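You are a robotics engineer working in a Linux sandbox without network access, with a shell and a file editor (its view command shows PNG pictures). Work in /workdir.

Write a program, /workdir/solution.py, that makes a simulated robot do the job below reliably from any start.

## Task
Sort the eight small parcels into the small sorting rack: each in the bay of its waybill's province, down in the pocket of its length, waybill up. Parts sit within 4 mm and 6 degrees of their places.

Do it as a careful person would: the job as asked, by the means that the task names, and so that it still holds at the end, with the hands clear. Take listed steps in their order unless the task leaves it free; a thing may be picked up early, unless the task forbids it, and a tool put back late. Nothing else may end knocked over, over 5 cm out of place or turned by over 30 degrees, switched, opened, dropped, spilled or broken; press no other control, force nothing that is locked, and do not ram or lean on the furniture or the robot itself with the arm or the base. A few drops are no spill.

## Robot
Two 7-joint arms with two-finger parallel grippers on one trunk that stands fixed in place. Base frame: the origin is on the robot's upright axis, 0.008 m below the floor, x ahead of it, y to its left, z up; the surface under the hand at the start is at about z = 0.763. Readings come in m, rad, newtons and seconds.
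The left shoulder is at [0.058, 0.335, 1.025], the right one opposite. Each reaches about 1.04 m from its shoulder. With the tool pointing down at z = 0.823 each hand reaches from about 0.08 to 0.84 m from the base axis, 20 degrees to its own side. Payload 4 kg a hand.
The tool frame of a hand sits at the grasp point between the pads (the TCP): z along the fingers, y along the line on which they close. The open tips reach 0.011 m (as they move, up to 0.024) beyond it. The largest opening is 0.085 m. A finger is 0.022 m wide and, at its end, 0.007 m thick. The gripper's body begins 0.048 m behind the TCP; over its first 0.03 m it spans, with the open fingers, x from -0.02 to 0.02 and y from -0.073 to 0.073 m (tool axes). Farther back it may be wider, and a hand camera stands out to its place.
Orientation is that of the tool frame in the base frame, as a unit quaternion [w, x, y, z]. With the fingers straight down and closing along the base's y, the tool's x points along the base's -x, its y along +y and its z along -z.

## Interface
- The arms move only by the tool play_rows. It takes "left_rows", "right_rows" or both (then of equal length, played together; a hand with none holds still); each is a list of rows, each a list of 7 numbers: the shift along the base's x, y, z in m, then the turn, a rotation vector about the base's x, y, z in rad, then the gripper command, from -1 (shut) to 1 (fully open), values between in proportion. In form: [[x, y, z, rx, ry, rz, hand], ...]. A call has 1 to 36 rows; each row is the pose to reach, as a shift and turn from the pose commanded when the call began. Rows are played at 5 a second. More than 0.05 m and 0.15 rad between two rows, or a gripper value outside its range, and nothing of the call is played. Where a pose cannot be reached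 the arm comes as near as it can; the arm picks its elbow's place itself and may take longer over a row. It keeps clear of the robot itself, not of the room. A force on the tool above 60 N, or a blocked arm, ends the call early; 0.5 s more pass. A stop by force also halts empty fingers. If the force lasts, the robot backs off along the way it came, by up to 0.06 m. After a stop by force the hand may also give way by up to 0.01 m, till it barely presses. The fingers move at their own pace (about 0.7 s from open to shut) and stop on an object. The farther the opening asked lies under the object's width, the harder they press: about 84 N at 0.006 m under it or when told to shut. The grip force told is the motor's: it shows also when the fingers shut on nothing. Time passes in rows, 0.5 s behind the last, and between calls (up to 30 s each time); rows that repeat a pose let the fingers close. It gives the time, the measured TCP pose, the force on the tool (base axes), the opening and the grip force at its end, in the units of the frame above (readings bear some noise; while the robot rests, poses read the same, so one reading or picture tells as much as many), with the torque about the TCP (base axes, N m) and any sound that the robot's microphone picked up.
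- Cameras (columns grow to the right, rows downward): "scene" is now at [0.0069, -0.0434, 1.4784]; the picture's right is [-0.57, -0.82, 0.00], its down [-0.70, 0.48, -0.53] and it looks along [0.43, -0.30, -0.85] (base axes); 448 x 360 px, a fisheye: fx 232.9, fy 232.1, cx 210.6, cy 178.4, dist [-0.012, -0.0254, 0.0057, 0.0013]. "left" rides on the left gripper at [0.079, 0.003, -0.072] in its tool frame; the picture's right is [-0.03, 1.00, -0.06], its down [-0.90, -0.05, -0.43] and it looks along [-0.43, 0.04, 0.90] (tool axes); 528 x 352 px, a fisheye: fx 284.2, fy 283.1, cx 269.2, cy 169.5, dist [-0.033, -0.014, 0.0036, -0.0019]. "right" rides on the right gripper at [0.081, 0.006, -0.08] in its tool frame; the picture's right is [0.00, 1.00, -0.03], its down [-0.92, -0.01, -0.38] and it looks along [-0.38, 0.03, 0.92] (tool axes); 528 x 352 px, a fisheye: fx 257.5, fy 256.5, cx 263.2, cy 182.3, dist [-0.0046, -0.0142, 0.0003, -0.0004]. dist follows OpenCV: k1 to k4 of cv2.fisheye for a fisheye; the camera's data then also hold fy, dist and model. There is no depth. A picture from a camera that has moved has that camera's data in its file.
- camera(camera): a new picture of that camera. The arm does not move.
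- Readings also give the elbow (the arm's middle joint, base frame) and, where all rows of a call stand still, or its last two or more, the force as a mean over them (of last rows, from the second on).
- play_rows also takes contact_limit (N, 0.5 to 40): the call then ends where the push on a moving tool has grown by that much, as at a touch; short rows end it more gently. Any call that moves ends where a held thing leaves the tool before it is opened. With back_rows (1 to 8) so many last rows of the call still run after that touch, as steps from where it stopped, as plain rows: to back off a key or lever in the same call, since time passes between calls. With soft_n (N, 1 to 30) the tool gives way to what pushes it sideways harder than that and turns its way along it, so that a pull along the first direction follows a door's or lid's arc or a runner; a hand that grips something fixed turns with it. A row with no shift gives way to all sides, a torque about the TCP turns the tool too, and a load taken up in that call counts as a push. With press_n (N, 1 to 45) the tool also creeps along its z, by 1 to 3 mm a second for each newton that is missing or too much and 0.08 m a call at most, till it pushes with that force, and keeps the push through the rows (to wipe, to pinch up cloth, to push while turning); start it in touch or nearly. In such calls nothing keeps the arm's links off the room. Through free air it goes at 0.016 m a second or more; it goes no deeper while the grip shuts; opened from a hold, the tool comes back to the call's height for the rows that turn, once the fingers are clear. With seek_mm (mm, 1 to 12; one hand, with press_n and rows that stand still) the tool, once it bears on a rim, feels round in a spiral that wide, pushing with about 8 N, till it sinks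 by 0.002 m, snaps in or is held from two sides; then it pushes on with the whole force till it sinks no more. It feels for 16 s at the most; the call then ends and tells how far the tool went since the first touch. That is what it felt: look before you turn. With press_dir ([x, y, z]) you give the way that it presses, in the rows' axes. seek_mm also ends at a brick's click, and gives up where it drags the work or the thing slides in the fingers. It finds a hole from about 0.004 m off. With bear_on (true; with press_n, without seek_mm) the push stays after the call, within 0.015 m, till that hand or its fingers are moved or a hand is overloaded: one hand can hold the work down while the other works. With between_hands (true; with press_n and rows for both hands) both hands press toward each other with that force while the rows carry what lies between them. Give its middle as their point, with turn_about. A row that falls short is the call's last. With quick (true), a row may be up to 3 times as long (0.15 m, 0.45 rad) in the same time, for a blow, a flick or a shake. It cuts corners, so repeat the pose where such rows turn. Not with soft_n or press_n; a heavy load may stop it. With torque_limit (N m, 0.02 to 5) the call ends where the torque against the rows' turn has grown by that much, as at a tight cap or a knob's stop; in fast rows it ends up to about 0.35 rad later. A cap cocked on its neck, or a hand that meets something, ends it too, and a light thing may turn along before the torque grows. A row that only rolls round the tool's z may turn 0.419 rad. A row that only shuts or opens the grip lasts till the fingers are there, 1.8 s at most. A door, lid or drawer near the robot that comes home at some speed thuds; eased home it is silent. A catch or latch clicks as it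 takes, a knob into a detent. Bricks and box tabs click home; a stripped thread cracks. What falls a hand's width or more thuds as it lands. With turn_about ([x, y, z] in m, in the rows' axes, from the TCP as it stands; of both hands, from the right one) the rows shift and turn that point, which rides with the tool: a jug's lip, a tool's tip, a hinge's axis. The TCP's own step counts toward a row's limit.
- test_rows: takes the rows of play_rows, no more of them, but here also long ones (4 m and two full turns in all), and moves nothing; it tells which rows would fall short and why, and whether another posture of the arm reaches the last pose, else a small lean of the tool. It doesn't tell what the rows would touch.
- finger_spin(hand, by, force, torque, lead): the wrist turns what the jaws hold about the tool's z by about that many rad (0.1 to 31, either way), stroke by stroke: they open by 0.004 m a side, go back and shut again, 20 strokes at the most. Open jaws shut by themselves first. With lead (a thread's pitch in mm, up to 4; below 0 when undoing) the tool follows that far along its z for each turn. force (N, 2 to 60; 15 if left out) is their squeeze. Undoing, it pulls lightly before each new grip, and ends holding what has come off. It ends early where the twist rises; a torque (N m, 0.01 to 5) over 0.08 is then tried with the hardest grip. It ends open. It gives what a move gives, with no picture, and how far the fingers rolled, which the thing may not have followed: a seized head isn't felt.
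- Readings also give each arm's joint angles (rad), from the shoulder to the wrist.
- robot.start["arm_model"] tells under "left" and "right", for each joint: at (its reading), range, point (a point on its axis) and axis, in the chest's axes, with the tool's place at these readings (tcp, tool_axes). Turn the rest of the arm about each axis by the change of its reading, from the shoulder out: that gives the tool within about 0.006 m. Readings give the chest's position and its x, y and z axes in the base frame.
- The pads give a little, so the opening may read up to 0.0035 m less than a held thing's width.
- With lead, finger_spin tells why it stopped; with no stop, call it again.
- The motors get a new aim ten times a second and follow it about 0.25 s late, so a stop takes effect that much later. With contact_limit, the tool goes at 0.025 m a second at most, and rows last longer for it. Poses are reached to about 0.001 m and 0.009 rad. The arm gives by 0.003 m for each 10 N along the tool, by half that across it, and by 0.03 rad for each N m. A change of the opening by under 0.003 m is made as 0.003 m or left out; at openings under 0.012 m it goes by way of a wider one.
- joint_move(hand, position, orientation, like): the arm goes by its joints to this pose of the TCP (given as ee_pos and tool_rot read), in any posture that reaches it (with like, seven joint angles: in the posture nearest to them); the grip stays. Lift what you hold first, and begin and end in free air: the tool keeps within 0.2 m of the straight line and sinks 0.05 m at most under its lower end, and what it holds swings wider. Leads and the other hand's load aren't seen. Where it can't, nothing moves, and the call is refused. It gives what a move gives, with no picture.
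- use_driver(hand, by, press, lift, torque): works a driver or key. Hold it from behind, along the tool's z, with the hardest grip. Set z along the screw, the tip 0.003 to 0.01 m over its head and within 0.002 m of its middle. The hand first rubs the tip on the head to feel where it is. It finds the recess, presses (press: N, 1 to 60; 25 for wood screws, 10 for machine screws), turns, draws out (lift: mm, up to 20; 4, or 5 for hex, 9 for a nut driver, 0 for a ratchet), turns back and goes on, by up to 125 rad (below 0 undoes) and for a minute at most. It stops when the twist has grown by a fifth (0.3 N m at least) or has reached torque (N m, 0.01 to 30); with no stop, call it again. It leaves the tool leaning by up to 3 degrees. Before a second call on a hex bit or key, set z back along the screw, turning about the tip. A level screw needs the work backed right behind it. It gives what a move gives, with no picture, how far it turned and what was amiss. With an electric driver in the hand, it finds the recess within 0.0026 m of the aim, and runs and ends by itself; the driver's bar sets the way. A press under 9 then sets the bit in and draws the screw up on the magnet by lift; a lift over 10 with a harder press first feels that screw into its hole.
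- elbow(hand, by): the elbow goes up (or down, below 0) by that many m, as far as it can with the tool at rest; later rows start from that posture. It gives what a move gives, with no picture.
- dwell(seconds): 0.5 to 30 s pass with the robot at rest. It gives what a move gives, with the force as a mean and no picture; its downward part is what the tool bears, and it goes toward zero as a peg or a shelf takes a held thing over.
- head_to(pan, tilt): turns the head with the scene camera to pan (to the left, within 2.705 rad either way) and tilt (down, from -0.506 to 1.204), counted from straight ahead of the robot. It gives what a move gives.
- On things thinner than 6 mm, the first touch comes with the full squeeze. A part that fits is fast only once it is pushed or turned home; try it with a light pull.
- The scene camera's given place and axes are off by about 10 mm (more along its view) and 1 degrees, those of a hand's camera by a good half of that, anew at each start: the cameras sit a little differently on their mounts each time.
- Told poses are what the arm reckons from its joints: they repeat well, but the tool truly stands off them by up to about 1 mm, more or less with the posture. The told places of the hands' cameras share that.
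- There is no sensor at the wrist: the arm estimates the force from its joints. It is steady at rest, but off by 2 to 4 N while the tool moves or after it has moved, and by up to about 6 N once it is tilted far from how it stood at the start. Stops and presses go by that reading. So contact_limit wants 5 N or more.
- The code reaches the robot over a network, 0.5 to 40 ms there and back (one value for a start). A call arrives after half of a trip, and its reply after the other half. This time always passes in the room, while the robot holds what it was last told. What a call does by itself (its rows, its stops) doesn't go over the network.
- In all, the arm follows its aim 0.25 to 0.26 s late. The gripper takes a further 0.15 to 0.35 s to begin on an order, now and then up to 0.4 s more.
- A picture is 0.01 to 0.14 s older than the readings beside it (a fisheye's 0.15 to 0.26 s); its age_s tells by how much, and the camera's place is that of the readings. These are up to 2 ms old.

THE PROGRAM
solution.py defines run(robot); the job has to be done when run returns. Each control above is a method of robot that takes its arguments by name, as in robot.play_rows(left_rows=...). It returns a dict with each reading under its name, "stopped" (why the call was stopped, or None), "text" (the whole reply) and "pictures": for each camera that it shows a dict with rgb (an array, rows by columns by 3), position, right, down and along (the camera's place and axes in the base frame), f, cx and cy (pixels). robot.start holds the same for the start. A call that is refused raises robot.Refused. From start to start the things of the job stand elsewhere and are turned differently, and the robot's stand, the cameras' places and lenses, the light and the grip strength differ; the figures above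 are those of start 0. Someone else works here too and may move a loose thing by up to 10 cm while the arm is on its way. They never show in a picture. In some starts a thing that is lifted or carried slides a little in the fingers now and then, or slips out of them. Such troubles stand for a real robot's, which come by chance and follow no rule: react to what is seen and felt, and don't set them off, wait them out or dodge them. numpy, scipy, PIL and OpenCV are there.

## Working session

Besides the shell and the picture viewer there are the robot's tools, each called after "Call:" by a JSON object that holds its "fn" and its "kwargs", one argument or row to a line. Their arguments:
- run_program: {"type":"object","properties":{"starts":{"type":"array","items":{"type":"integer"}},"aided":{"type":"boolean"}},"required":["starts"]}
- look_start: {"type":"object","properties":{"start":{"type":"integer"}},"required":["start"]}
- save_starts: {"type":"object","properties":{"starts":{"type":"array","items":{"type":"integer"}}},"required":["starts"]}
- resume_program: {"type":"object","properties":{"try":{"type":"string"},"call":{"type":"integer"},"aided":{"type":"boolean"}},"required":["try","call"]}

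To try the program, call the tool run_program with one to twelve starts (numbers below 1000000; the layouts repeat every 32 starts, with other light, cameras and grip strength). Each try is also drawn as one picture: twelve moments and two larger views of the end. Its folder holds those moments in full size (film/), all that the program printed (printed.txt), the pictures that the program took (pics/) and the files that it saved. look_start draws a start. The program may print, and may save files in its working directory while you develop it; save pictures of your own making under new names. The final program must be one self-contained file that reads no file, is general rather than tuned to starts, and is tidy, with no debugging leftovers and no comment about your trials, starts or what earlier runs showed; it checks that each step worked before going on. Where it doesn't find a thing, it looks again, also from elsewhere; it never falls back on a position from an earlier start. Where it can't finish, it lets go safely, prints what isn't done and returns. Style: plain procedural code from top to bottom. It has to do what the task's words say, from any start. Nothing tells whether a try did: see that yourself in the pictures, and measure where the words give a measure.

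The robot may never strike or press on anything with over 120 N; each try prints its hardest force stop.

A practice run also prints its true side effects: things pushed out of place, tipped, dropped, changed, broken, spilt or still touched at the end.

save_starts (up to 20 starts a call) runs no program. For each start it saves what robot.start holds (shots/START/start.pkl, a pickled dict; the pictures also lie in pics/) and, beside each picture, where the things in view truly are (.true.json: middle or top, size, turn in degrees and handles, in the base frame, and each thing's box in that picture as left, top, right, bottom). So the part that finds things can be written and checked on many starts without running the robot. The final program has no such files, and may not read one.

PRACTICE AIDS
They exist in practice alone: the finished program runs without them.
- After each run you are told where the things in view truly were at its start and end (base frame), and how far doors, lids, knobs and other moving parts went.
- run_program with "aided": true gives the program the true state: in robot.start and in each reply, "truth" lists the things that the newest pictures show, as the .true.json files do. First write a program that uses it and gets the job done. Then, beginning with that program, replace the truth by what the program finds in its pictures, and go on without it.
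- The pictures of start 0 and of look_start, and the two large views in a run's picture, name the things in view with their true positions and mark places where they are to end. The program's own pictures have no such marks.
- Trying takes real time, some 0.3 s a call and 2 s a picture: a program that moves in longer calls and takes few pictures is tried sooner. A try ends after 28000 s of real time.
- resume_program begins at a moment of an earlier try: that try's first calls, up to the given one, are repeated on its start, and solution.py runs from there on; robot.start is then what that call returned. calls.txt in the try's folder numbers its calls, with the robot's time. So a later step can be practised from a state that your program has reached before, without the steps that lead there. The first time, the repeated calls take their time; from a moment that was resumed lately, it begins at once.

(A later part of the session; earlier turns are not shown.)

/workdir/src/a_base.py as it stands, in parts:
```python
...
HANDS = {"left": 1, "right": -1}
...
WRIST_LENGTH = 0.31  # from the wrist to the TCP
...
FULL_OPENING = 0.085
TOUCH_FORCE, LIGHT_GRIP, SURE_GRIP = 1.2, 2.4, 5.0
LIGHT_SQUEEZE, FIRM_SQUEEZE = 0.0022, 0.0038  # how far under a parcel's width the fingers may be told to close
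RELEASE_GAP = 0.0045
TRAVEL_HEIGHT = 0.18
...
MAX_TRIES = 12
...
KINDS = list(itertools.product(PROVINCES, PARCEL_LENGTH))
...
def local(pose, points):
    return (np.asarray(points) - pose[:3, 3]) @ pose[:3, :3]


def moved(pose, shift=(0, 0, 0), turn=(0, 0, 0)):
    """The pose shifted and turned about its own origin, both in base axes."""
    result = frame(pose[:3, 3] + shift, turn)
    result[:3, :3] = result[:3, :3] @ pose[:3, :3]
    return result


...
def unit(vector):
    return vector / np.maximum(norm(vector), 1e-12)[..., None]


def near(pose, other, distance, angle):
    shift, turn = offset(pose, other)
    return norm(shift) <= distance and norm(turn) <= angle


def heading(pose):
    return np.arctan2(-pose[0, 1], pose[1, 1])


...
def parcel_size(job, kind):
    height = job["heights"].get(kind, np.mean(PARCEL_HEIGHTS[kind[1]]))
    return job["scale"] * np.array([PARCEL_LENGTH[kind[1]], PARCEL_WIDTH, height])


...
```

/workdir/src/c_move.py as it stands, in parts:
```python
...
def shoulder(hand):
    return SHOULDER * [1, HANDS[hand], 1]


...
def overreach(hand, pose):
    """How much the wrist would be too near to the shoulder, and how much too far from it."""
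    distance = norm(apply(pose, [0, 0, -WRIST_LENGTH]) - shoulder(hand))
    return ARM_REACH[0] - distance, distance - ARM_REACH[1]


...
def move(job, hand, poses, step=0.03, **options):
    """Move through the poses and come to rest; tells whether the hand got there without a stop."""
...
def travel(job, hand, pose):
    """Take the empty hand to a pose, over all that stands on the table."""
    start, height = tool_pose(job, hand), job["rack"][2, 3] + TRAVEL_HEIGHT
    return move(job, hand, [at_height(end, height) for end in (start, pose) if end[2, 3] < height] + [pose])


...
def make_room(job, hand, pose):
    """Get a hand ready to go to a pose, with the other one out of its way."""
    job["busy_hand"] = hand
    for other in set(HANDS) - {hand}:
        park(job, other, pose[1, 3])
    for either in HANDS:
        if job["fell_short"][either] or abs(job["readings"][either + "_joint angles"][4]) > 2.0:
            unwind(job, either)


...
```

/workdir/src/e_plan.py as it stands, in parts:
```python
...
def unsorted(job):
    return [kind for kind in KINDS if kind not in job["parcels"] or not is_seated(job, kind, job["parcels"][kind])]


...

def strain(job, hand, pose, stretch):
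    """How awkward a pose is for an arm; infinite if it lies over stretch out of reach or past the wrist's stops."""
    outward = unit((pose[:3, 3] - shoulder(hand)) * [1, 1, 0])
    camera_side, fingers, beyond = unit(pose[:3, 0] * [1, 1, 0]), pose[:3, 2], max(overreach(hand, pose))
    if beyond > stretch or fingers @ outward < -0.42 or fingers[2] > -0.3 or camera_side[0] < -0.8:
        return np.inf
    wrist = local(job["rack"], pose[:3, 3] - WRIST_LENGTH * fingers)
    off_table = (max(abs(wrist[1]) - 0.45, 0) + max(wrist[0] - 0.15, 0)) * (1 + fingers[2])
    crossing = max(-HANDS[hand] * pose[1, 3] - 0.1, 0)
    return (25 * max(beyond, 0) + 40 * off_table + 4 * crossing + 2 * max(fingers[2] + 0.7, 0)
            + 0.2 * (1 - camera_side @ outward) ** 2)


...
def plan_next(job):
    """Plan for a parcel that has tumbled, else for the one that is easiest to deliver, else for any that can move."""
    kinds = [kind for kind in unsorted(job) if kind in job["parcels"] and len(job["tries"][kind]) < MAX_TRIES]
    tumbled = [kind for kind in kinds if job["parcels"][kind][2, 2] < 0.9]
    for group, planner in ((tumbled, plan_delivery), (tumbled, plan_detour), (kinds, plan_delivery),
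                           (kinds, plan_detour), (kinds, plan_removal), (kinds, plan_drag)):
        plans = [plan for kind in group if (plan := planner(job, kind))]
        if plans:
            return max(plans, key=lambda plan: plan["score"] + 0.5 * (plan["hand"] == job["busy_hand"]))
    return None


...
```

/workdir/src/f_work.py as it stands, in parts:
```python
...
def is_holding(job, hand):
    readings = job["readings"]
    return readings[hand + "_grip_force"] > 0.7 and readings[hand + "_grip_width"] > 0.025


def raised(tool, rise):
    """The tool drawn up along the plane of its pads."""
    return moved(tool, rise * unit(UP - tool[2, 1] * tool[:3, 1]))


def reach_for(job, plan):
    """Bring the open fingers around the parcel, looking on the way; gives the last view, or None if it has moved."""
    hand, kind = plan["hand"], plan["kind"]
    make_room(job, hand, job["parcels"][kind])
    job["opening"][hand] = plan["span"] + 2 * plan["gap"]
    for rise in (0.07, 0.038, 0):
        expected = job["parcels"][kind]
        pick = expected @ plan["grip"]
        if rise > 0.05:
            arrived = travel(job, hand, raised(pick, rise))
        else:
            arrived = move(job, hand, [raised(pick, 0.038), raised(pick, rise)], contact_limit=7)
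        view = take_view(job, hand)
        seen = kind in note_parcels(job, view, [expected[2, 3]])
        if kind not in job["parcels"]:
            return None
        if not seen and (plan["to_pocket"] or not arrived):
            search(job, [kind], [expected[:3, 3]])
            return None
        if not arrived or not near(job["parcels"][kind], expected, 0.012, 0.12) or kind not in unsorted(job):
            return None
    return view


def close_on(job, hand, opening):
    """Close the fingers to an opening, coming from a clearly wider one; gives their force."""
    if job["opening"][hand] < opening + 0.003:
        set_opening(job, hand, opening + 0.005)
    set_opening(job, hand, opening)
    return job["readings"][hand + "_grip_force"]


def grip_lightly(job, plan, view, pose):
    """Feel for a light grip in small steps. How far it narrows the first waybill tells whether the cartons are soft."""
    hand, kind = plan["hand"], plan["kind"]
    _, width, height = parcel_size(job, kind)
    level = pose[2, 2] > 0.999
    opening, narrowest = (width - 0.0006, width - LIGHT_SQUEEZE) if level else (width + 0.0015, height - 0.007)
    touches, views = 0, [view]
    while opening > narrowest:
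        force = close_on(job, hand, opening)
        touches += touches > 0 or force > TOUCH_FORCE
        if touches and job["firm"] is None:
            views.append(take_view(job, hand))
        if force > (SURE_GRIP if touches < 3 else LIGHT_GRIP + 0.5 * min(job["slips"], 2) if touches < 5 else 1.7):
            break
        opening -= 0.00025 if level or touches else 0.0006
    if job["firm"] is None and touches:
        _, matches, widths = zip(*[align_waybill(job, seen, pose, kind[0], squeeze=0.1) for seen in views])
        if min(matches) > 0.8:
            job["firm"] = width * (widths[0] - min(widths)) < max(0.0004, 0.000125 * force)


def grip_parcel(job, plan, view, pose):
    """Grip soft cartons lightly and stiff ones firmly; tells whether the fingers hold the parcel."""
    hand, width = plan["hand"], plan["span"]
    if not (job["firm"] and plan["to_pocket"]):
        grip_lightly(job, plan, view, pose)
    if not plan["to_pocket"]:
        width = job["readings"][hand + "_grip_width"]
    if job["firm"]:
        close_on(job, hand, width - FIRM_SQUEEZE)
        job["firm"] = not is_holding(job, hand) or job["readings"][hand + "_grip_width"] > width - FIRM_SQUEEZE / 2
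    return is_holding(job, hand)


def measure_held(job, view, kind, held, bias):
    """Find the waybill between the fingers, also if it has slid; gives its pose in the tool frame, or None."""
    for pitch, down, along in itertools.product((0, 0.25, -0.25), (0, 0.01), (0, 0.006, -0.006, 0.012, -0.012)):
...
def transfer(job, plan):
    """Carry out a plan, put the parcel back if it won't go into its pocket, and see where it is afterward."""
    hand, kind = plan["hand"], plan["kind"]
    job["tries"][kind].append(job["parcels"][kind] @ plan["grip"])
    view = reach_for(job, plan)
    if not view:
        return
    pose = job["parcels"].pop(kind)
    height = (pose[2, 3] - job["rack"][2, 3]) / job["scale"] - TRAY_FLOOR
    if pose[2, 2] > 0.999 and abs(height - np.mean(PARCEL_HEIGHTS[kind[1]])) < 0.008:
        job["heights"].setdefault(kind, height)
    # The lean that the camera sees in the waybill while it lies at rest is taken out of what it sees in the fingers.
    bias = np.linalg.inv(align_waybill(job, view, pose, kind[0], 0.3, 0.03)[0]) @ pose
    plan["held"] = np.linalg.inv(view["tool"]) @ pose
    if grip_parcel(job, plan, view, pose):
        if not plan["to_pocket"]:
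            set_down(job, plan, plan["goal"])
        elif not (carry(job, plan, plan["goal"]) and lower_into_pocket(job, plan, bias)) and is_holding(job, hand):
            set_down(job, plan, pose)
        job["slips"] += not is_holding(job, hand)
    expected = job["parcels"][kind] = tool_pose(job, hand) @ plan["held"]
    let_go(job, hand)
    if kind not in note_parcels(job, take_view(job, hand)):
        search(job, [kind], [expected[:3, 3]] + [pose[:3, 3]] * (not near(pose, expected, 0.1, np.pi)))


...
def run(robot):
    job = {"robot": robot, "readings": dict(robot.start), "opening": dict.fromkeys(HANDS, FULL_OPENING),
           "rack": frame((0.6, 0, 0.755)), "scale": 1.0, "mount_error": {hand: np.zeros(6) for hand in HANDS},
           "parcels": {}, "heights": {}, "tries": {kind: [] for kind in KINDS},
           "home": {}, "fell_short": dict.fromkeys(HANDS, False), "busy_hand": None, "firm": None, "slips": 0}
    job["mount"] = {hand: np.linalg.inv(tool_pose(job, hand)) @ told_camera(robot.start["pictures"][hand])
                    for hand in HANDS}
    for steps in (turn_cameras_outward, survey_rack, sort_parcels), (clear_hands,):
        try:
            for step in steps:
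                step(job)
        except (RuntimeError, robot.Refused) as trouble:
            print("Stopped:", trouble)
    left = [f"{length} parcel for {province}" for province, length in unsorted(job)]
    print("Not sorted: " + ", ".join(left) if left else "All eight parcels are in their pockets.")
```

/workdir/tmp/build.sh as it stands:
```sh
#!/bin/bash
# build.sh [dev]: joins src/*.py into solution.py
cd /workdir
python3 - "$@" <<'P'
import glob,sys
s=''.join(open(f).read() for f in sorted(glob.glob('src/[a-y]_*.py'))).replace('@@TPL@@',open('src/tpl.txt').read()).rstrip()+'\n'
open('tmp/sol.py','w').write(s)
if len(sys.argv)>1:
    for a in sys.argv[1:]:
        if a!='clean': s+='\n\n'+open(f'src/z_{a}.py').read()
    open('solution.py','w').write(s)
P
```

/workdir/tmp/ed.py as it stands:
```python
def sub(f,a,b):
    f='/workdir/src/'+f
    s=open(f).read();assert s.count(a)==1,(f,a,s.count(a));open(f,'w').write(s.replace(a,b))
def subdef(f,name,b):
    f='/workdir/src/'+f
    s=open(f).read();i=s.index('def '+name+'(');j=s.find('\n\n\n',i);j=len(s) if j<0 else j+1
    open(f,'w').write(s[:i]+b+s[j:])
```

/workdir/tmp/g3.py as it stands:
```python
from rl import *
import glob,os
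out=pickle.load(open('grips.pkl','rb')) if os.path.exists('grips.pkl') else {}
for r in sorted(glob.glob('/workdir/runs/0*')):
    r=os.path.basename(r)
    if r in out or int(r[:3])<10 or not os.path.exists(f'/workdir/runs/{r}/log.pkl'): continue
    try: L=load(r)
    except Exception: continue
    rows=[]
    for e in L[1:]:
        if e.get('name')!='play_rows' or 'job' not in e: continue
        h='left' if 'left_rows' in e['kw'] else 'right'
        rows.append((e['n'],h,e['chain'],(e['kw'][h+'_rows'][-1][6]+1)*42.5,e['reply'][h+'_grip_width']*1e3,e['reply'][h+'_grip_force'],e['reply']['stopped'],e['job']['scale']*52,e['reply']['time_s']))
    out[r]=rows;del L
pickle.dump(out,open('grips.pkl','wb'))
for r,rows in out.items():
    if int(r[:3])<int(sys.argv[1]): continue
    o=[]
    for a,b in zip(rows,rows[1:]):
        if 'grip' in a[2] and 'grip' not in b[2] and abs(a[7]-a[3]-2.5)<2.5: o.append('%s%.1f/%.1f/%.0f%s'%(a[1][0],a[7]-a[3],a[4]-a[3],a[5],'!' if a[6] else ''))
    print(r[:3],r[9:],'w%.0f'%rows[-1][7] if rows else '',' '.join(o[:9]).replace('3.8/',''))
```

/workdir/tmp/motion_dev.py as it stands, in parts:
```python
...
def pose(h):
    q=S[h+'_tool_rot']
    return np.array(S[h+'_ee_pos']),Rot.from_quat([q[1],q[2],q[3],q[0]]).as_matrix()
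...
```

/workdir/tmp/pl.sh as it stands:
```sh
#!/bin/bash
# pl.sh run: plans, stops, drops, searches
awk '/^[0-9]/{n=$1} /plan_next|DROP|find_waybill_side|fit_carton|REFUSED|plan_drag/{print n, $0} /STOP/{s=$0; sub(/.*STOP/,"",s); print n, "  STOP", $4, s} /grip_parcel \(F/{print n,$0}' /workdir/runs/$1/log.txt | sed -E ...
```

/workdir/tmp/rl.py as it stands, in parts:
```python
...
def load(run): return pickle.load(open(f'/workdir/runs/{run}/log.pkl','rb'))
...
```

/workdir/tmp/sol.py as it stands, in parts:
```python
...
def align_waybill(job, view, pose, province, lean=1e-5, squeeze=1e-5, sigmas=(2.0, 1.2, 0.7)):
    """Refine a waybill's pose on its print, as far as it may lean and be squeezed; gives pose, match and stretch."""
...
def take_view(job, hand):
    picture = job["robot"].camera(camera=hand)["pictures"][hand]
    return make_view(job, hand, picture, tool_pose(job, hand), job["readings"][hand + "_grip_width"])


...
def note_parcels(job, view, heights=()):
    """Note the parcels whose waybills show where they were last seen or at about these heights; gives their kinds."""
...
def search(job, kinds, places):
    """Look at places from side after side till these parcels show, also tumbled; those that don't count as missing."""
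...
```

View /workdir/tmp/a.png

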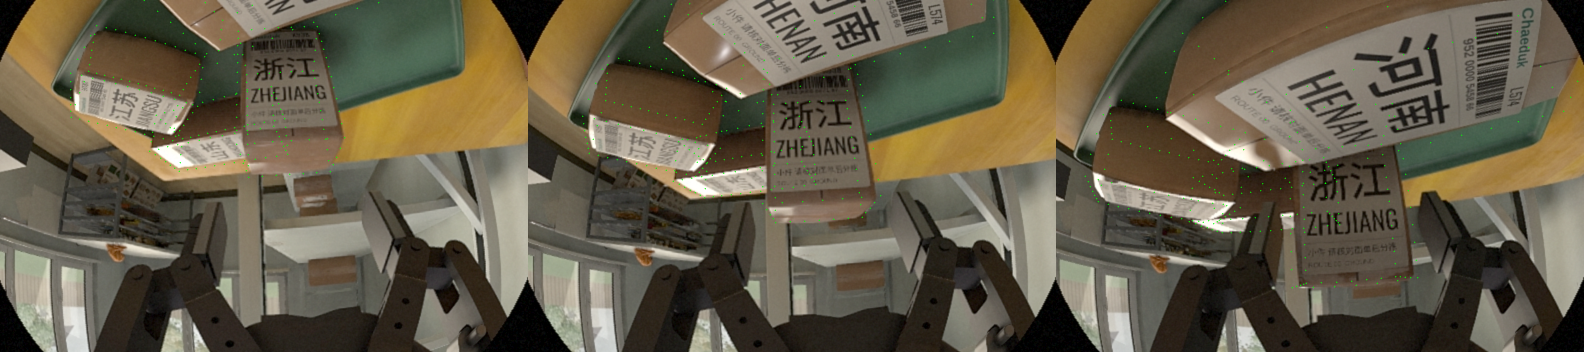

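```bash
cd /workdir/tmp && cp -r ../src ../bak/src3 && cat t5.py && python3 - <<'E'
from ed import *
sub('a_base.py','''LIGHT_SQUEEZE, FIRM_SQUEEZE = 0.0022, 0.0038  # how far under a parcel's width the fingers may be told to close
''','''LIGHT_STALL = 0.0008  # how far the fingers may stop short of the opening asked in a light grip
FIRM_SQUEEZE = 0.0038  # how far the opening asked lies under the parcel's width in a firm grip
''')
subdef('f_work.py','reach_for','''def reach_for(job, plan):
    """Bring the open fingers around the parcel, looking on the way; gives the last view, or None if it has moved."""
    hand, kind = plan["hand"], plan["kind"]
    make_room(job, hand, job["parcels"][kind])
    job["opening"][hand] = plan["span"] + 2 * plan["gap"]
    for rise in (0.07, 0.038, 0):
        expected = job["parcels"][kind]
        pick = expected @ plan["grip"]
        if rise > 0.05:
            arrived = travel(job, hand, raised(pick, rise))
        else:
            arrived = move(job, hand, [raised(pick, 0.038), raised(pick, rise)], contact_limit=7)
        view = take_view(job, hand)
        seen = kind in note_parcels(job, view, [expected[2, 3]])
        should_show = plan["to_pocket"] and (rise > 0.05 or is_level(expected))
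        if kind not in job["parcels"]:
            return None
        if not seen and (should_show or not arrived):
            search(job, [kind], [expected[:3, 3]])
            return None
        if not arrived or not near(job["parcels"][kind], expected, 0.012, 0.12) or kind not in unsorted(job):
            return None
    return view
''')
subdef('f_work.py','grip_lightly','''def grip_lightly(job, plan, view, pose):
    """Feel for a light grip in small steps. How far it narrows the first waybill tells whether the cartons are soft."""
    hand, kind = plan["hand"], plan["kind"]
    _, width, height = parcel_size(job, kind)
    opening, touches, views = width + (-0.0006 if is_level(pose) else 0.0015), 0, [view]
    while opening > height - 0.007 and touches < 6:
        force = close_on(job, hand, opening)
        touches += touches > 0 or force > TOUCH_FORCE
        if touches and job["firm"] is None:
            views.append(take_view(job, hand))
        if touches > 4 or job["readings"][hand + "_grip_width"] > opening + LIGHT_STALL:
            enough = LEAST_GRIP
        else:
            enough = SURE_GRIP if touches < 3 else LIGHT_GRIP + 0.5 * min(job["slips"], 2)
        if force > enough:
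            break
        opening -= 0.00025 if is_level(pose) or touches else 0.0005
    if job["firm"] is None and touches:
        _, matches, widths = zip(*[align_waybill(job, seen, pose, kind[0], squeeze=0.1) for seen in views])
        if min(matches) > 0.8:
            job["firm"] = width * (widths[0] - min(widths)) < max(0.0004, 0.000125 * force)
''')
subdef('f_work.py','grip_parcel','''def grip_parcel(job, plan, view, pose):
    """Grip soft cartons lightly and stiff ones firmly; tells whether the fingers hold the parcel."""
    hand, width = plan["hand"], plan["span"]
    width_known = plan["to_pocket"] and plan["kind"] not in job["missed"]
    if not (job["firm"] and width_known):
        grip_lightly(job, plan, view, pose)
    if not width_known:
        width = job["readings"][hand + "_grip_width"] + PAD_GIVE
    if job["firm"]:
        close_on(job, hand, width - FIRM_SQUEEZE)
        job["firm"] = not is_holding(job, hand) or job["readings"][hand + "_grip_width"] > width - FIRM_SQUEEZE / 2
    if not is_holding(job, hand):
        job["missed"].add(plan["kind"])
    return is_holding(job, hand)
''')
sub('a_base.py','TOUCH_FORCE, LIGHT_GRIP, SURE_GRIP = 1.2, 2.4, 5.0\n','PAD_GIVE = 0.0003\nTOUCH_FORCE, LEAST_GRIP, LIGHT_GRIP, SURE_GRIP = 1.2, 1.8, 2.4, 5.0\n')
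sub('a_base.py','''def heading(pose):''','''def is_level(pose):
    return pose[2, 2] > 0.999


def heading(pose):''')
sub('f_work.py','if pose[2, 2] > 0.999 and abs(','if is_level(pose) and abs(')
sub('f_work.py','''"parcels": {}, "heights": {}, "tries": {kind: [] for kind in KINDS},''','''"parcels": {}, "heights": {}, "tries": {kind: [] for kind in KINDS}, "missed": set(),''')
sub('e_plan.py','''    tumbled = [kind for kind in kinds if job["parcels"][kind][2, 2] < 0.9]
''','''    tumbled = [kind for kind in kinds if job["parcels"][kind][2, 2] < 0.9 and len(job["tries"][kind]) < MAX_TRIES / 2]
''')
subdef('e_plan.py','strain','''def strain(job, hand, pose, stretch):
    """How awkward a pose is for an arm; infinite if out of reach by over stretch, past its stops or off the table."""
    outward = unit((pose[:3, 3] - shoulder(hand)) * [1, 1, 0])
    camera_side, fingers, beyond = unit(pose[:3, 0] * [1, 1, 0]), pose[:3, 2], max(overreach(hand, pose))
    wrist = local(job["rack"], pose[:3, 3] - WRIST_LENGTH * fingers)
    off_table = (max(abs(wrist[1]) - 0.45, 0) + max(wrist[0] - 0.15, 0)) * (1 + fingers[2])
    if beyond > stretch or fingers @ outward < -0.42 or fingers[2] > -0.3 or camera_side[0] < -0.8 or off_table > 0.025:
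        return np.inf
    crossing = max(-HANDS[hand] * pose[1, 3] - 0.1, 0)
    return (25 * max(beyond, 0) + 40 * off_table + 4 * crossing + 2 * max(fingers[2] + 0.7, 0)
            + 0.2 * (1 - camera_side @ outward) ** 2)
''')
sub('c_move.py','''        if job["fell_short"][either] or abs(job["readings"][either + "_joint angles"][4]) > 2.0:
''','''        angles = np.abs(job["readings"][either + "_joint angles"])
        if job["fell_short"][either] or angles[0] > 2.6 or angles[4] > 2.0:
''')
E
./build.sh log; cat o5.txt | tail -5 | cut -c1-300
```

```text
from t4 import *
rng=np.random.default_rng(1)
for s in range(24):
    job=truth_job(s);kinds=list(job['parcels']);rng.shuffle(kinds);kinds=[tuple(k) for k in kinds]
    for k in kinds[1:1+rng.integers(0,7)]: job['parcels'][k]=seat_pose(job,k)
    k=kinds[0];a=job['parcels'].pop(k)[:3,3];b=seat_pose(job,k)[:3,3];mode=s%3
    while 1:
        c=a+(b-a)*rng.random()+rng.normal(0,.02,3)
        p=frame(c,UP*rng.uniform(0,6.3))@frame(turn=[(np.pi/2,0,0),(np.pi,0,0),(0,np.pi/2,0)][mode]);p=at_height(p,1.1)
        while clearance(obstacles(job)[1:],parcel_points(job,k,p))>.001 and parcel_points(job,k,p)[:,2].min()>job['rack'][2,3]+.0045: p=moved(p,-.001*UP)
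        break
    job['parcels'][k]=p;t0=time.time()
    print(s,['side','down','end'][mode],round((parcel_points(job,k,p)[:,2].min()-job['rack'][2,3])*1e3),playout(job),'left',len(unsorted(job)),round(time.time()-t0,1),flush=True)
19 down 76  r44>-45,y88 r-39 r20 r20g3 r20 r20 l20 left 0 1.3
20 end 55  l-47y-142 l20 l20 r20 r20 r35 left 0 0.6
21 side 28  l-45y-139>44,y-1o51r2.3 l-39 l20 l20 l20 r20 r20 r20 r11 left 0 1.4
22 down 74  l68y-101>-21,y88o-38 l-47o-18 l20 l20 l20 r20 r20 r28 left 0 1.6
23 end 55  l-47y-117 r20 r20 r20 left 0 0.2
```

```bash
cd /workdir/tmp && python3 - <<'E'
from ed import *
sub('f_work.py','while opening > height - 0.007 and touches < 6:','while opening > height - 0.007:')
E
./build.sh log; python3 t5.py > o5n.txt; diff <(cut -d' ' -f1- o5.txt | sed -E 's/ [0-9.]+$//') <(sed -E 's/ [0-9.]+$//' o5n.txt) | cut -c1-170; python3 t4.py 2>&1 | grep -v "left 0" | head -5; cat ../src/z_drop.py
```

```text
8c8
< 7 down 72  r44>-45,y-91 l-39 l11g4 l20 r20 r20 r20 r20 l28 left 0
---
> 7 down 72  r20 r68>-21,y88o52 r-39 r20 r20 r20 l11g4 l20 l28 left 0
10c10
< 9 side 80  DRAG DRAG DRAG r20 r20 r-45>44,y-1o41 r-39g4 r20 l20 l20 l20 left 0
---
> 9 side 80  r20 r20 r-21>68,y-1o-20s38 r-47 r20 l20 l20 l20 left 0
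19c19
< 18 side 76  DRAG DRAG r20 r20 r-45y126>44,y-1o-55 r-47 r20 l20 l20 l35 left 0
---
> 18 side 76  r20 r20 r-45y126>44,y-1o-55 r-47 r20 l20 l20 l35 left 0
0  r20 r20 r20 r20 r20 r28 l28 l20 0 1.4
1  r20 r20 r20 r20 l20 l20 l20 l20 0 0.9
2  r20 r20 r20 r20 l20 l20 l20 l20 0 1.0
3  r20 r20 r11 r28 l20 l20 l20 l20 0 1.1
4  r20 r20 r20 r20 l20 l20 l20 l20 0 1.0
_carry, _dropped = carry, set()
_rng = None


def carry(job, plan, goal):
    global _rng
    if _rng is None:
        _rng = np.random.default_rng(int(job["robot"].start["pictures"]["left"]["f"] * 100))
    hand, kind = plan["hand"], plan["kind"]
    first = kind not in _dropped
    _dropped.add(kind)
    if not first or _rng.random() > 0.55:
        return _carry(job, plan, goal)
    path = carrying_path(job, hand, parcel_points(job, kind, plan["held"]), goal @ np.linalg.inv(plan["held"]))
    path = path[:1 + int(_rng.random() * len(path) * 0.8)]
    roll = _rng.choice([0, 0, 0, 0.7, -0.7])
    if roll:
        path.append(moved(path[-1], 0.02 * UP) @ frame(turn=(roll, 0, 0)))
    move(job, hand, path)
    opening = job["opening"][hand]
    _say("    DROP", kind, roll)
    set_opening(job, hand, opening + 0.02)
    set_opening(job, hand, opening)
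    return False
```

```bash
cd /workdir/tmp && python3 t4.py 2>&1 | awk '$(NF-1)!=0 || NF!=11' | head
```

```text
(no output)
```

Call:
{"fn": "run_program", "kwargs": {
  "starts": [23,27,2,17,30,102,103,9]
}}

```text
start 23: the program ran to its end; ended at 388 s after 206 calls; force stops 0; side effects: none; picture: runs/037_start23/film.png
truly, at the start (base frame, m): long small parcel middle [0.575, 0.27, 0.784], turned 96.0 degrees; short small parcel middle [0.53, -0.313, 0.787], turned -64.0 degrees; short small parcel middle [0.679, -0.418, 0.785], turned 147.0 degrees; long small parcel middle [0.667, -0.328, 0.782], turned -91.0 degrees; short small parcel middle [0.542, 0.188, 0.788], turned -78.0 degrees; long small parcel middle [0.521, -0.411, 0.783], turned 94.0 degrees; long small parcel middle [0.684, 0.168, 0.785], turned -93.0 degrees; short small parcel middle [0.689, 0.282, 0.786], turned -146.0 degrees; small sorting rack middle [0.573, -0.081, 0.796], turned -90.0 degrees; grey post tray middle [0.635, 0.227, 0.767], turned -93.0 degrees; green post tray middle [0.591, -0.375, 0.767], turned -91.0 degrees
truly, at the end (base frame, m): long small parcel middle [0.662, -0.121, 0.837], turned 90.0 degrees; short small parcel middle [0.494, -0.041, 0.796], turned -90.0 degrees; short small parcel middle [0.646, -0.04, 0.838], turned 90.0 degrees; long small parcel middle [0.51, -0.122, 0.791], turned -90.0 degrees; short small parcel middle [0.494, -0.199, 0.797], turned -90.0 degrees; long small parcel middle [0.66, 0.038, 0.836], turned 90.0 degrees; long small parcel middle [0.508, 0.037, 0.794], turned -90.0 degrees; short small parcel middle [0.646, -0.198, 0.839], turned -89.0 degrees; green post tray middle [0.591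, -0.375, 0.767], turned -91.0 degrees; grey post tray middle [0.635, 0.227, 0.767], turned -93.0 degrees
All eight parcels are in their pockets.

start 27: the program ran to its end; ended at 373 s after 199 calls; force stops 0; side effects: none; picture: runs/037_start27/film.png
truly, at the start (base frame, m): long small parcel middle [0.514, 0.393, 0.77], turned 102.0 degrees; short small parcel middle [0.657, 0.375, 0.773], turned 54.0 degrees; short small parcel middle [0.543, -0.314, 0.771], turned 49.0 degrees; long small parcel middle [0.585, -0.407, 0.768], turned 100.0 degrees; short small parcel middle [0.536, 0.304, 0.774], turned 92.0 degrees; long small parcel middle [0.679, 0.284, 0.769], turned 77.0 degrees; long small parcel middle [0.661, -0.239, 0.771], turned -67.0 degrees; short small parcel middle [0.695, -0.331, 0.772], turned -97.0 degrees; small sorting rack middle [0.6, 0.035, 0.784], turned -86.0 degrees; green post tray middle [0.63, -0.32, 0.752], turned -62.0 degrees; grey post tray middle [0.6, 0.339, 0.752], turned -90.0 degrees
truly, at the end (base frame, m): long small parcel middle [0.696, -0.001, 0.827], turned 94.0 degrees; short small parcel middle [0.512, 0.072, 0.784], turned 94.0 degrees; short small parcel middle [0.675, 0.085, 0.828], turned 94.0 degrees; long small parcel middle [0.536, -0.012, 0.779], turned 94.0 degrees; short small parcel middle [0.525, -0.095, 0.785], turned 94.0 degrees; long small parcel middle [0.685, 0.167, 0.826], turned 94.0 degrees; long small parcel middle [0.523, 0.155, 0.782], turned -86.0 degrees; short small parcel middle [0.687, -0.083, 0.829], turned -86.0 degrees; grey post tray middle [0.6, 0.338, 0.752], turned -90.0 degrees; green post tray middle [0.63, -0.32, 0.752], turned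 -62.0 degrees
All eight parcels are in their pockets.

start 2: the program ran to its end; ended at 432 s after 240 calls; force stops 0; side effects: none; picture: runs/037_start2/film.png
truly, at the start (base frame, m): long small parcel middle [0.587, 0.345, 0.775], turned 58.0 degrees; short small parcel middle [0.541, 0.266, 0.778], turned -152.0 degrees; short small parcel middle [0.767, -0.376, 0.776], turned 61.0 degrees; long small parcel middle [0.744, -0.289, 0.773], turned -86.0 degrees; short small parcel middle [0.74, 0.318, 0.779], turned -145.0 degrees; long small parcel middle [0.59, -0.402, 0.774], turned -69.0 degrees; long small parcel middle [0.732, 0.215, 0.776], turned -95.0 degrees; short small parcel middle [0.573, -0.311, 0.777], turned -91.0 degrees; small sorting rack middle [0.611, -0.04, 0.788], turned -90.0 degrees; grey post tray middle [0.649, 0.289, 0.757], turned -101.0 degrees; green post tray middle [0.671, -0.341, 0.757], turned -84.0 degrees
truly, at the end (base frame, m): long small parcel middle [0.701, -0.083, 0.829], turned 89.0 degrees; short small parcel middle [0.531, 0.003, 0.788], turned -90.0 degrees; short small parcel middle [0.687, 0.002, 0.83], turned 90.0 degrees; long small parcel middle [0.545, -0.081, 0.783], turned -91.0 degrees; short small parcel middle [0.53, -0.159, 0.789], turned -90.0 degrees; long small parcel middle [0.703, 0.081, 0.828], turned -91.0 degrees; long small parcel middle [0.547, 0.081, 0.786], turned -90.0 degrees; short small parcel middle [0.686, -0.16, 0.831], turned -90.0 degrees; grey post tray middle [0.649, 0.289, 0.757], turned -101.0 degrees; green post tray middle [0.671, -0.342, 0.757], turned -84.0 degrees
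All eight parcels are in their pockets.

start 17: the program ran to its end; ended at 651 s after 373 calls; force stops 0; side effects: small zhejiang short broken; picture: runs/037_start17/film.png
truly, at the start (base frame, m): long small parcel middle [0.702, 0.177, 0.767], turned 97.0 degrees; short small parcel middle [0.699, 0.271, 0.77], turned 137.0 degrees; short small parcel middle [0.564, 0.159, 0.768], turned -96.0 degrees; long small parcel middle [0.584, -0.426, 0.765], turned -100.0 degrees; short small parcel middle [0.698, -0.437, 0.771], turned -116.0 degrees; long small parcel middle [0.567, 0.248, 0.766], turned 100.0 degrees; long small parcel middle [0.724, -0.364, 0.768], turned 50.0 degrees; short small parcel middle [0.568, -0.334, 0.769], turned -106.0 degrees; grey post tray middle [0.648, 0.211, 0.752], turned -83.0 degrees; green post tray middle [0.643, -0.399, 0.752], turned -96.0 degrees; small sorting rack middle [0.669, -0.094, 0.779], turned -93.0 degrees
truly, at the end (base frame, m): long small parcel middle [0.75, -0.137, 0.818], turned 87.0 degrees; short small parcel middle [0.596, -0.052, 0.779], turned 87.0 degrees; short small parcel middle [0.74, -0.059, 0.819], turned -93.0 degrees; long small parcel middle [0.607, -0.13, 0.775], turned -93.0 degrees; short small parcel middle [0.589, -0.201, 0.78], turned -92.0 degrees; long small parcel middle [0.758, 0.013, 0.817], turned 87.0 degrees; long small parcel middle [0.613, 0.021, 0.778], turned 87.0 degrees; short small parcel middle [0.733, -0.209, 0.82], turned -92.0 degrees; green post tray middle [0.643, -0.399, 0.752], turned -96.0 degrees; grey post tray middle [0.648, 0.211, 0.752], turned -83.0 degrees
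Not sorted: short parcel for ZHEJIANG

start 30: the program ran to its end; ended at 1275 s after 606 calls; force stops 0; side effects: none; picture: runs/037_start30/film.png
truly, at the start (base frame, m): long small parcel middle [0.676, -0.527, 0.784], turned -70.0 degrees; short small parcel middle [0.552, -0.553, 0.787], turned -79.0 degrees; short small parcel middle [0.673, -0.43, 0.785], turned -83.0 degrees; long small parcel middle [0.576, 0.133, 0.782], turned 94.0 degrees; short small parcel middle [0.717, 0.131, 0.788], turned 100.0 degrees; long small parcel middle [0.537, -0.457, 0.783], turned -104.0 degrees; long small parcel middle [0.716, 0.237, 0.785], turned -82.0 degrees; short small parcel middle [0.575, 0.235, 0.786], turned 57.0 degrees; green post tray middle [0.64, 0.189, 0.766], turned -84.0 degrees; small sorting rack middle [0.616, -0.138, 0.798], turned -93.0 degrees; grey post tray middle [0.599, -0.497, 0.766], turned -83.0 degrees
truly, at the end (base frame, m): long small parcel middle [0.707, -0.187, 0.842], turned -94.0 degrees; short small parcel middle [0.534, -0.089, 0.798], turned -94.0 degrees; short small parcel middle [0.698, -0.098, 0.843], turned -94.0 degrees; long small parcel middle [0.544, -0.178, 0.793], turned 87.0 degrees; short small parcel middle [0.523, -0.26, 0.799], turned 87.0 degrees; long small parcel middle [0.719, -0.016, 0.841], turned -93.0 degrees; long small parcel middle [0.553, -0.007, 0.796], turned -94.0 degrees; short small parcel middle [0.688, -0.271, 0.844], turned 87.0 degrees; grey post tray middle [0.599, -0.497, 0.766], turned -83.0 degrees; green post tray middle [0.666, 0.234, 0.766], turned -90.0 degrees
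All eight parcels are in their pockets.

start 102: the program ran to its end; ended at 443 s after 216 calls; force stops 0; side effects: none; picture: runs/037_start102/film.png
truly, at the start (base frame, m): long small parcel middle [0.593, -0.423, 0.789], turned 95.0 degrees; short small parcel middle [0.456, 0.388, 0.792], turned 151.0 degrees; short small parcel middle [0.445, -0.384, 0.79], turned -143.0 degrees; long small parcel middle [0.479, 0.282, 0.787], turned -91.0 degrees; short small parcel middle [0.61, -0.334, 0.793], turned 71.0 degrees; long small parcel middle [0.465, -0.27, 0.788], turned 81.0 degrees; long small parcel middle [0.623, 0.419, 0.79], turned -71.0 degrees; short small parcel middle [0.618, 0.314, 0.791], turned -115.0 degrees; small sorting rack middle [0.556, -0.002, 0.803], turned -81.0 degrees; grey post tray middle [0.539, -0.355, 0.771], turned -100.0 degrees; green post tray middle [0.554, 0.354, 0.771], turned -76.0 degrees
truly, at the end (base frame, m): long small parcel middle [0.653, -0.03, 0.845], turned 99.0 degrees; short small parcel middle [0.467, 0.028, 0.803], turned 98.0 degrees; short small parcel middle [0.625, 0.053, 0.846], turned -81.0 degrees; long small parcel middle [0.496, -0.055, 0.797], turned -81.0 degrees; short small parcel middle [0.492, -0.136, 0.804], turned 99.0 degrees; long small parcel middle [0.627, 0.135, 0.844], turned 99.0 degrees; long small parcel middle [0.47, 0.11, 0.8], turned -81.0 degrees; short small parcel middle [0.65, -0.114, 0.847], turned -81.0 degrees; grey post tray middle [0.539, -0.356, 0.771], turned -100.0 degrees; green post tray middle [0.554, 0.354, 0.771], turned -76.0 degrees
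All eight parcels are in their pockets.

start 103: the program ran to its end; ended at 426 s after 231 calls; force stops 0; side effects: none; picture: runs/037_start103/film.png
truly, at the start (base frame, m): long small parcel middle [0.747, 0.274, 0.787], turned 141.0 degrees; short small parcel middle [0.7, -0.325, 0.79], turned 107.0 degrees; short small parcel middle [0.533, -0.443, 0.788], turned -49.0 degrees; long small parcel middle [0.519, -0.33, 0.785], turned -95.0 degrees; short small parcel middle [0.597, 0.358, 0.791], turned -78.0 degrees; long small parcel middle [0.704, -0.438, 0.786], turned -110.0 degrees; long small parcel middle [0.557, 0.28, 0.788], turned 101.0 degrees; short small parcel middle [0.708, 0.174, 0.789], turned 67.0 degrees; small sorting rack middle [0.615, -0.084, 0.8], turned -94.0 degrees; green post tray middle [0.654, 0.274, 0.77], turned 58.0 degrees; grey post tray middle [0.614, -0.384, 0.77], turned 88.0 degrees
truly, at the end (base frame, m): long small parcel middle [0.699, -0.129, 0.839], turned 86.0 degrees; short small parcel middle [0.541, -0.039, 0.8], turned 86.0 degrees; short small parcel middle [0.69, -0.049, 0.84], turned -95.0 degrees; long small parcel middle [0.549, -0.119, 0.795], turned -94.0 degrees; short small parcel middle [0.529, -0.194, 0.801], turned -94.0 degrees; long small parcel middle [0.71, 0.025, 0.838], turned -94.0 degrees; long small parcel middle [0.56, 0.035, 0.798], turned 86.0 degrees; short small parcel middle [0.679, -0.205, 0.841], turned 86.0 degrees; grey post tray middle [0.614, -0.384, 0.77], turned 88.0 degrees; green post tray middle [0.655, 0.274, 0.77], turned 58.0 degrees
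All eight parcels are in their pockets.

start 9: the program ran to its end; ended at 439 s after 245 calls; force stops 0; side effects: none; picture: runs/037_start9/film.png
truly, at the start (base frame, m): long small parcel middle [0.745, -0.477, 0.782], turned 84.0 degrees; short small parcel middle [0.715, -0.376, 0.785], turned -50.0 degrees; short small parcel middle [0.548, 0.307, 0.783], turned -157.0 degrees; long small parcel middle [0.56, 0.21, 0.78], turned -91.0 degrees; short small parcel middle [0.693, 0.224, 0.786], turned -133.0 degrees; long small parcel middle [0.57, -0.385, 0.781], turned -86.0 degrees; long small parcel middle [0.68, 0.331, 0.783], turned 86.0 degrees; short small parcel middle [0.597, -0.474, 0.784], turned 12.0 degrees; small sorting rack middle [0.588, -0.068, 0.796], turned -102.0 degrees; green post tray middle [0.623, 0.272, 0.764], turned -91.0 degrees
truly, at the end (base frame, m): long small parcel middle [0.672, -0.131, 0.84], turned 78.0 degrees; short small parcel middle [0.513, -0.006, 0.796], turned -102.0 degrees; short small parcel middle [0.676, -0.041, 0.842], turned -102.0 degrees; long small parcel middle [0.511, -0.097, 0.791], turned -102.0 degrees; short small parcel middle [0.477, -0.175, 0.797], turned -102.0 degrees; long small parcel middle [0.709, 0.037, 0.839], turned -103.0 degrees; long small parcel middle [0.546, 0.072, 0.794], turned 78.0 degrees; short small parcel middle [0.639, -0.21, 0.843], turned 78.0 degrees; green post tray middle [0.623, 0.272, 0.764], turned -91.0 degrees; grey post tray middle [0.658, -0.423, 0.764], turned -85.0 degrees
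All eight parcels are in their pockets.
```

```bash
cd /workdir/tmp && python3 g3.py 37; ./pl.sh 037_start17 | head -20; echo; ./pl.sh 037_start30 | head -50; cat > g6.py <<'E'
import pickle,sys
out=pickle.load(open('grips.pkl','rb'))
for r in sys.argv[1:]:
    rows=out[r];line=[]
    for a,b in zip(rows,rows[1:]):
        if 'grip' in b[2] and b[3]<a[3]-1: line.append('%.2f/%.1f/%.1f%s'%(b[7]-b[3],b[4]-b[3],b[5],'!' if b[6] else ''))
        elif 'grip' not in b[2] and line: print(a[0],a[1][0],' '.join(line[-9:]),'-> %.1f/%.1f'%(b[4]-b[3],b[5]));line=[]
E
python3 g6.py 037_start17 037_start30
```

```text
037 102 w54 r2.6/10 r2.6/10 l2.6/9 l2.6/10 l2.6/10 l3.1/9 r2.6/10 r2.6/10
037 103 w51 r1.6/0.8/4 r1.4/0.6/3 r1.1/0.3/4 r1.1/0.3/3 l1.6/0.8/4 l1.1/0.3/3 l1.1/0.3/3 l1.1/0.3/3
037 17 w49 r1.6/0.7/3 r1.1/0.5/3 r1.6/1.0/3 l1.6/-0.5/6 l1.9/0.9/4 l1.4/0.4/3 l1.1/0.5/3
037 2 w53 r1.6/0.6/4 r1.4/0.3/3 r1.4/0.3/4 r1.4/0.3/3 l1.4/0.3/3 l1.4/0.3/4 l1.4/0.3/4 l1.4/0.3/4
037 23 w51 r2.3/11 r2.3/11 r2.8/11 r2.3/12 r2.3/10 l2.3/11 l2.3/11 l2.3/10
037 27 w55 r2.4/13 r2.4/10 r2.4/14 r2.4/13 l2.4/12 l2.4/11 l2.4/13 l2.4/13
037 30 w56 r1.6/0.2/3 r1.6/0.2/3 r1.6/0.2/3 r1.6/0.2/3 r1.9/-0.3/9 r1.1/0.9/2 r1.1/0.6/3 r1.2/1.1/2 l1.4/1.2/2
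037 9 w56 r1.4/0.7/3 r1.4/0.7/4 r1.4/0.7/4 r1.9/0.9/5 l1.4/0.7/4 l1.4/0.7/4 l1.1/0.4/4 l1.4/0.7/3
59 STOP set_opening<close_on<grip_lightly<grip_parcel<transfer<sort_parcels  3  the held thing left the tool
154 ZHEs right -1.34 grip [0 0 13] parcel [731 -210 838 -4 10 26] pick [-9 0 26] place [-3 11 0]
325 ZHEs right -0.46 grip [0 0 7] parcel [732 -209 841 -5 6 16] pick [-11 14 16] place [-3 20 0]
328 ZHEs right -1.2 gap 0.0045 grip [0 0 14] parcel [730 -208 837 0 7 -17] pick [6 12 -17] place [-3 20 0]
330 ZHEs right -0.95 grip [-17 0 7] parcel [731 -210 839 -5 6 15] pick [-11 14 15] place [-3 20 0]
332 ZHEs right -1.24 gap 0.0045 grip [0 0 14] parcel [732 -209 840 -1 5 -19] pick [9 22 -21] place [-3 29 0]
334 ZHEs right -0.91 grip [0 0 7] parcel [732 -209 840 -4 4 16] pick [-12 24 17] place [-3 29 0]
336 ZHEs right -1.21 grip [-17 0 6] parcel [732 -209 841 -1 4 -19] pick [3 6 -19] place [-3 11 0]
338 ZHEs right -0.91 grip [0 0 6] parcel [732 -210 839 -5 6 15] pick [-8 5 15] place [-3 11 0]
340 ZHEs right -1.24 gap 0.0045 grip [0 0 13] parcel [729 -207 834 0 9 -15] pick [3 2 -15] place [-3 11 0]
342 ZHEs right -0.98 grip [-17 0 6] parcel [730 -211 836 -6 7 13] pick [-9 4 13] place [-3 11 0]
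344 ZHEs right -1.44 gap 0.0045 grip [0 0 13] parcel [731 -208 838 0 7 -18] pick [14 33 -21] place [-3 43 0]
346 None
354 None
362 None
370 None

209 SHAl right -1.71 grip [0 0 12] parcel [569 56 812 -179 -2 -19] pick [-2 8 19] place [-3 11 0]
234 HENl left -1.0 grip [0 0 12] parcel [716 236 808 8 0 0] pick [8 20 0] place [-3 20 0]
258 HENl left -1.03 grip [0 0 12] parcel [712 238 809 8 0 0] pick [8 11 0] place [-3 11 0]
281 HENl left -1.03 grip [0 0 13] parcel [711 238 810 8 0 0] pick [8 29 0] place [-3 29 0]
304 HENl left -1.18 grip [0 0 10] parcel [708 239 808 7 0 0] pick [7 0 0] place [-3 0 0]
327 HENl left -1.24 grip [0 0 12] parcel [707 239 809 7 0 0] pick [7 43 0] place [-3 43 0]
375 HENl left -1.34 grip [27 0 5] parcel [703 240 808 6 0 0] pick [6 20 0] place [-3 20 0]
398 HENl left -1.38 grip [27 0 6] parcel [704 239 809 5 0 0] pick [5 29 0] place [-3 29 0]
406 HENl left -1.39 grip [27 0 5] parcel [704 240 809 6 0 0] pick [6 11 0] place [-3 11 0]
429 HENl left -1.48 grip [-27 0 12] parcel [704 239 809 6 0 0] pick [6 20 0] place [-3 20 0]
445 STOP move<carry<transfer<sort_parcels  14  the held thing left the tool
450 HENl left -1.21 gap 0.0045 grip [0 0 12] parcel [569 136 807 4 0 0] pick [4 20 0] place [-3 20 0]
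476 HENl left -1.24 gap 0.0045 grip [0 0 12] parcel [567 136 811 5 0 0] pick [5 11 0] place [-3 11 0]
510 ZHEs left -1.82 grip [20 0 -5] parcel [575 235 812 146 0 0] pick [-34 43 0] place [-3 43 0]
536 plan_drag SHAl left -0.0 [568 64 843 -30 0 0] [0 25 0]
536 False
544 plan_drag SHAl left -0.0 [565 65 845 -30 0 0] [0 25 0]
544 False
550 plan_drag SHAl left -0.0 [566 65 842 -30 0 0] [0 25 0]
550 False
556 plan_drag SHAl left -0.0 [564 65 843 -30 0 0] [0 25 0]
556 False
562 plan_drag SHAl left -0.0 [563 83 839 -30 0 0] [13 22 0]
562 False
568 SHAl right -0.77 gap 0.0045 grip [0 0 5] parcel [574 95 803 179 0 -18] pick [-4 11 18] place [-3 11 0]
601 None
143 r 6.60/0.4/0.0 6.85/0.0/0.1 7.10/0.3/0.1 7.35/0.5/0.1 7.60/0.8/0.0 7.85/0.1/1.0 8.10/0.4/0.7 8.35/0.6/0.1 8.60/0.6/2.1 -> 0.6/1.4
171 r 0.60/0.6/0.7 0.85/0.8/1.1 1.10/0.5/2.7 1.35/0.7/1.5 1.60/0.7/3.0 -> 0.7/3.3
192 r 0.60/-0.0/2.0 0.85/0.8/0.8 1.10/0.5/2.9 -> 0.5/3.0
217 r 0.60/-0.0/2.0 0.85/0.8/1.2 1.10/0.5/2.4 1.35/0.7/1.3 1.60/1.0/3.0 -> 0.7/3.1
244 l 0.60/0.6/0.7 0.85/0.2/1.8 1.10/0.5/1.1 1.35/0.4/2.4 1.60/-0.5/5.7 -> -0.5/5.5
271 l 0.60/0.6/0.7 0.85/0.8/1.2 1.10/0.5/1.5 1.35/0.7/1.3 1.60/0.7/2.1 1.85/0.9/3.9 -> 0.9/3.9
294 l 0.60/0.6/0.4 0.85/0.2/2.0 1.10/0.5/1.0 1.35/0.4/3.0 -> 0.4/2.8
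315 l 0.60/-0.0/2.5 0.85/0.8/0.8 1.10/0.5/2.9 -> 0.5/3.0
59 r 0.60/0.1/0.1 0.85/0.4/0.0 1.10/0.0/1.7 1.35/0.3/1.6 1.60/0.2/2.9 -> 0.2/2.8
85 r 0.60/0.4/0.4 0.85/0.7/0.8 1.10/0.0/1.4 1.35/0.3/1.0 1.60/0.2/2.8 -> 0.2/2.2
111 r 0.60/0.4/0.6 0.85/0.7/0.3 1.10/0.0/1.7 1.35/0.9/1.4 1.60/0.2/3.0 -> 0.2/2.1
137 r 0.60/0.4/0.0 0.85/0.7/0.0 1.10/0.0/1.4 1.35/0.9/0.8 1.60/0.2/2.6 -> 0.2/2.6
165 r 0.60/0.4/0.1 0.85/0.7/0.0 1.10/0.0/2.0 1.35/0.9/1.6 1.60/0.2/2.4 1.85/-0.3/8.8 -> -0.3/8.9
186 r 0.60/0.4/0.1 0.85/0.4/2.4 1.10/0.9/2.3 -> 0.6/0.1
203 r 0.60/0.4/2.0 0.85/0.7/0.2 1.10/0.6/3.3 -> -0.3/0.0
228 r -1.50/-0.1/0.0 -1.00/0.4/0.0 -0.50/0.0/0.1 0.00/0.5/0.0 0.50/0.3/0.5 1.00/-0.1/2.0 1.25/1.1/2.4 -> 0.2/0.0
248 l 0.60/0.4/0.4 0.85/0.7/0.1 1.10/0.0/2.6 1.35/1.2/2.3 -> 0.3/0.0
271 l 0.60/0.4/3.0 0.85/0.7/1.0 1.10/0.6/2.6 1.35/1.2/2.4 -> 0.9/0.0
294 l 0.60/0.1/1.9 0.85/0.7/0.1 1.10/0.6/2.8 1.35/1.2/2.0 -> 0.3/0.1
317 l 0.60/0.4/2.3 0.85/0.7/0.8 1.10/0.6/2.8 1.35/1.2/2.3 -> 0.3/0.0
340 l 0.60/0.4/2.1 0.85/0.7/1.1 1.10/0.6/2.3 1.35/1.2/2.2 -> 0.3/0.1
365 l 0.60/0.4/2.4 0.85/0.7/0.3 1.10/0.0/2.4 1.35/1.2/2.7 -> 0.3/0.1
388 l 0.60/0.4/2.4 0.85/0.7/0.4 1.10/0.0/2.8 1.35/0.9/2.8 -> 0.3/0.1
419 l 0.60/0.4/2.4 0.85/0.7/1.3 1.10/0.6/2.4 1.35/1.2/2.6 -> 0.9/0.0
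444 l 0.60/0.4/2.9 0.85/0.7/0.8 1.10/0.6/2.0 1.35/0.3/3.0 1.60/-0.2/8.7 -> -1.8/0.1
469 l 0.60/0.1/0.4 0.85/0.4/0.0 1.10/0.0/2.5 1.35/0.3/1.4 1.60/0.2/2.7 1.85/0.8/2.4 2.10/0.7/2.5 -> 0.3/0.0
500 l 0.60/-0.5/0.2 0.85/-0.2/0.0 1.10/0.0/0.0 1.35/0.3/0.1 1.60/0.2/2.5 1.85/0.8/2.0 2.10/0.7/2.8 2.35/0.6/3.2 2.60/0.4/4.2 -> 0.4/3.7
525 l 0.60/0.4/0.2 0.85/-0.2/2.0 1.10/0.6/1.1 1.35/0.3/2.1 1.60/-0.2/7.4 -> -0.2/7.0
591 r -1.50/0.7/0.1 -1.00/0.1/0.0 -0.50/0.6/0.1 0.00/0.2/0.3 0.50/0.7/0.1 1.00/0.5/1.1 1.50/0.4/2.9 1.75/-0.0/10.0 -> -0.4/9.1
```

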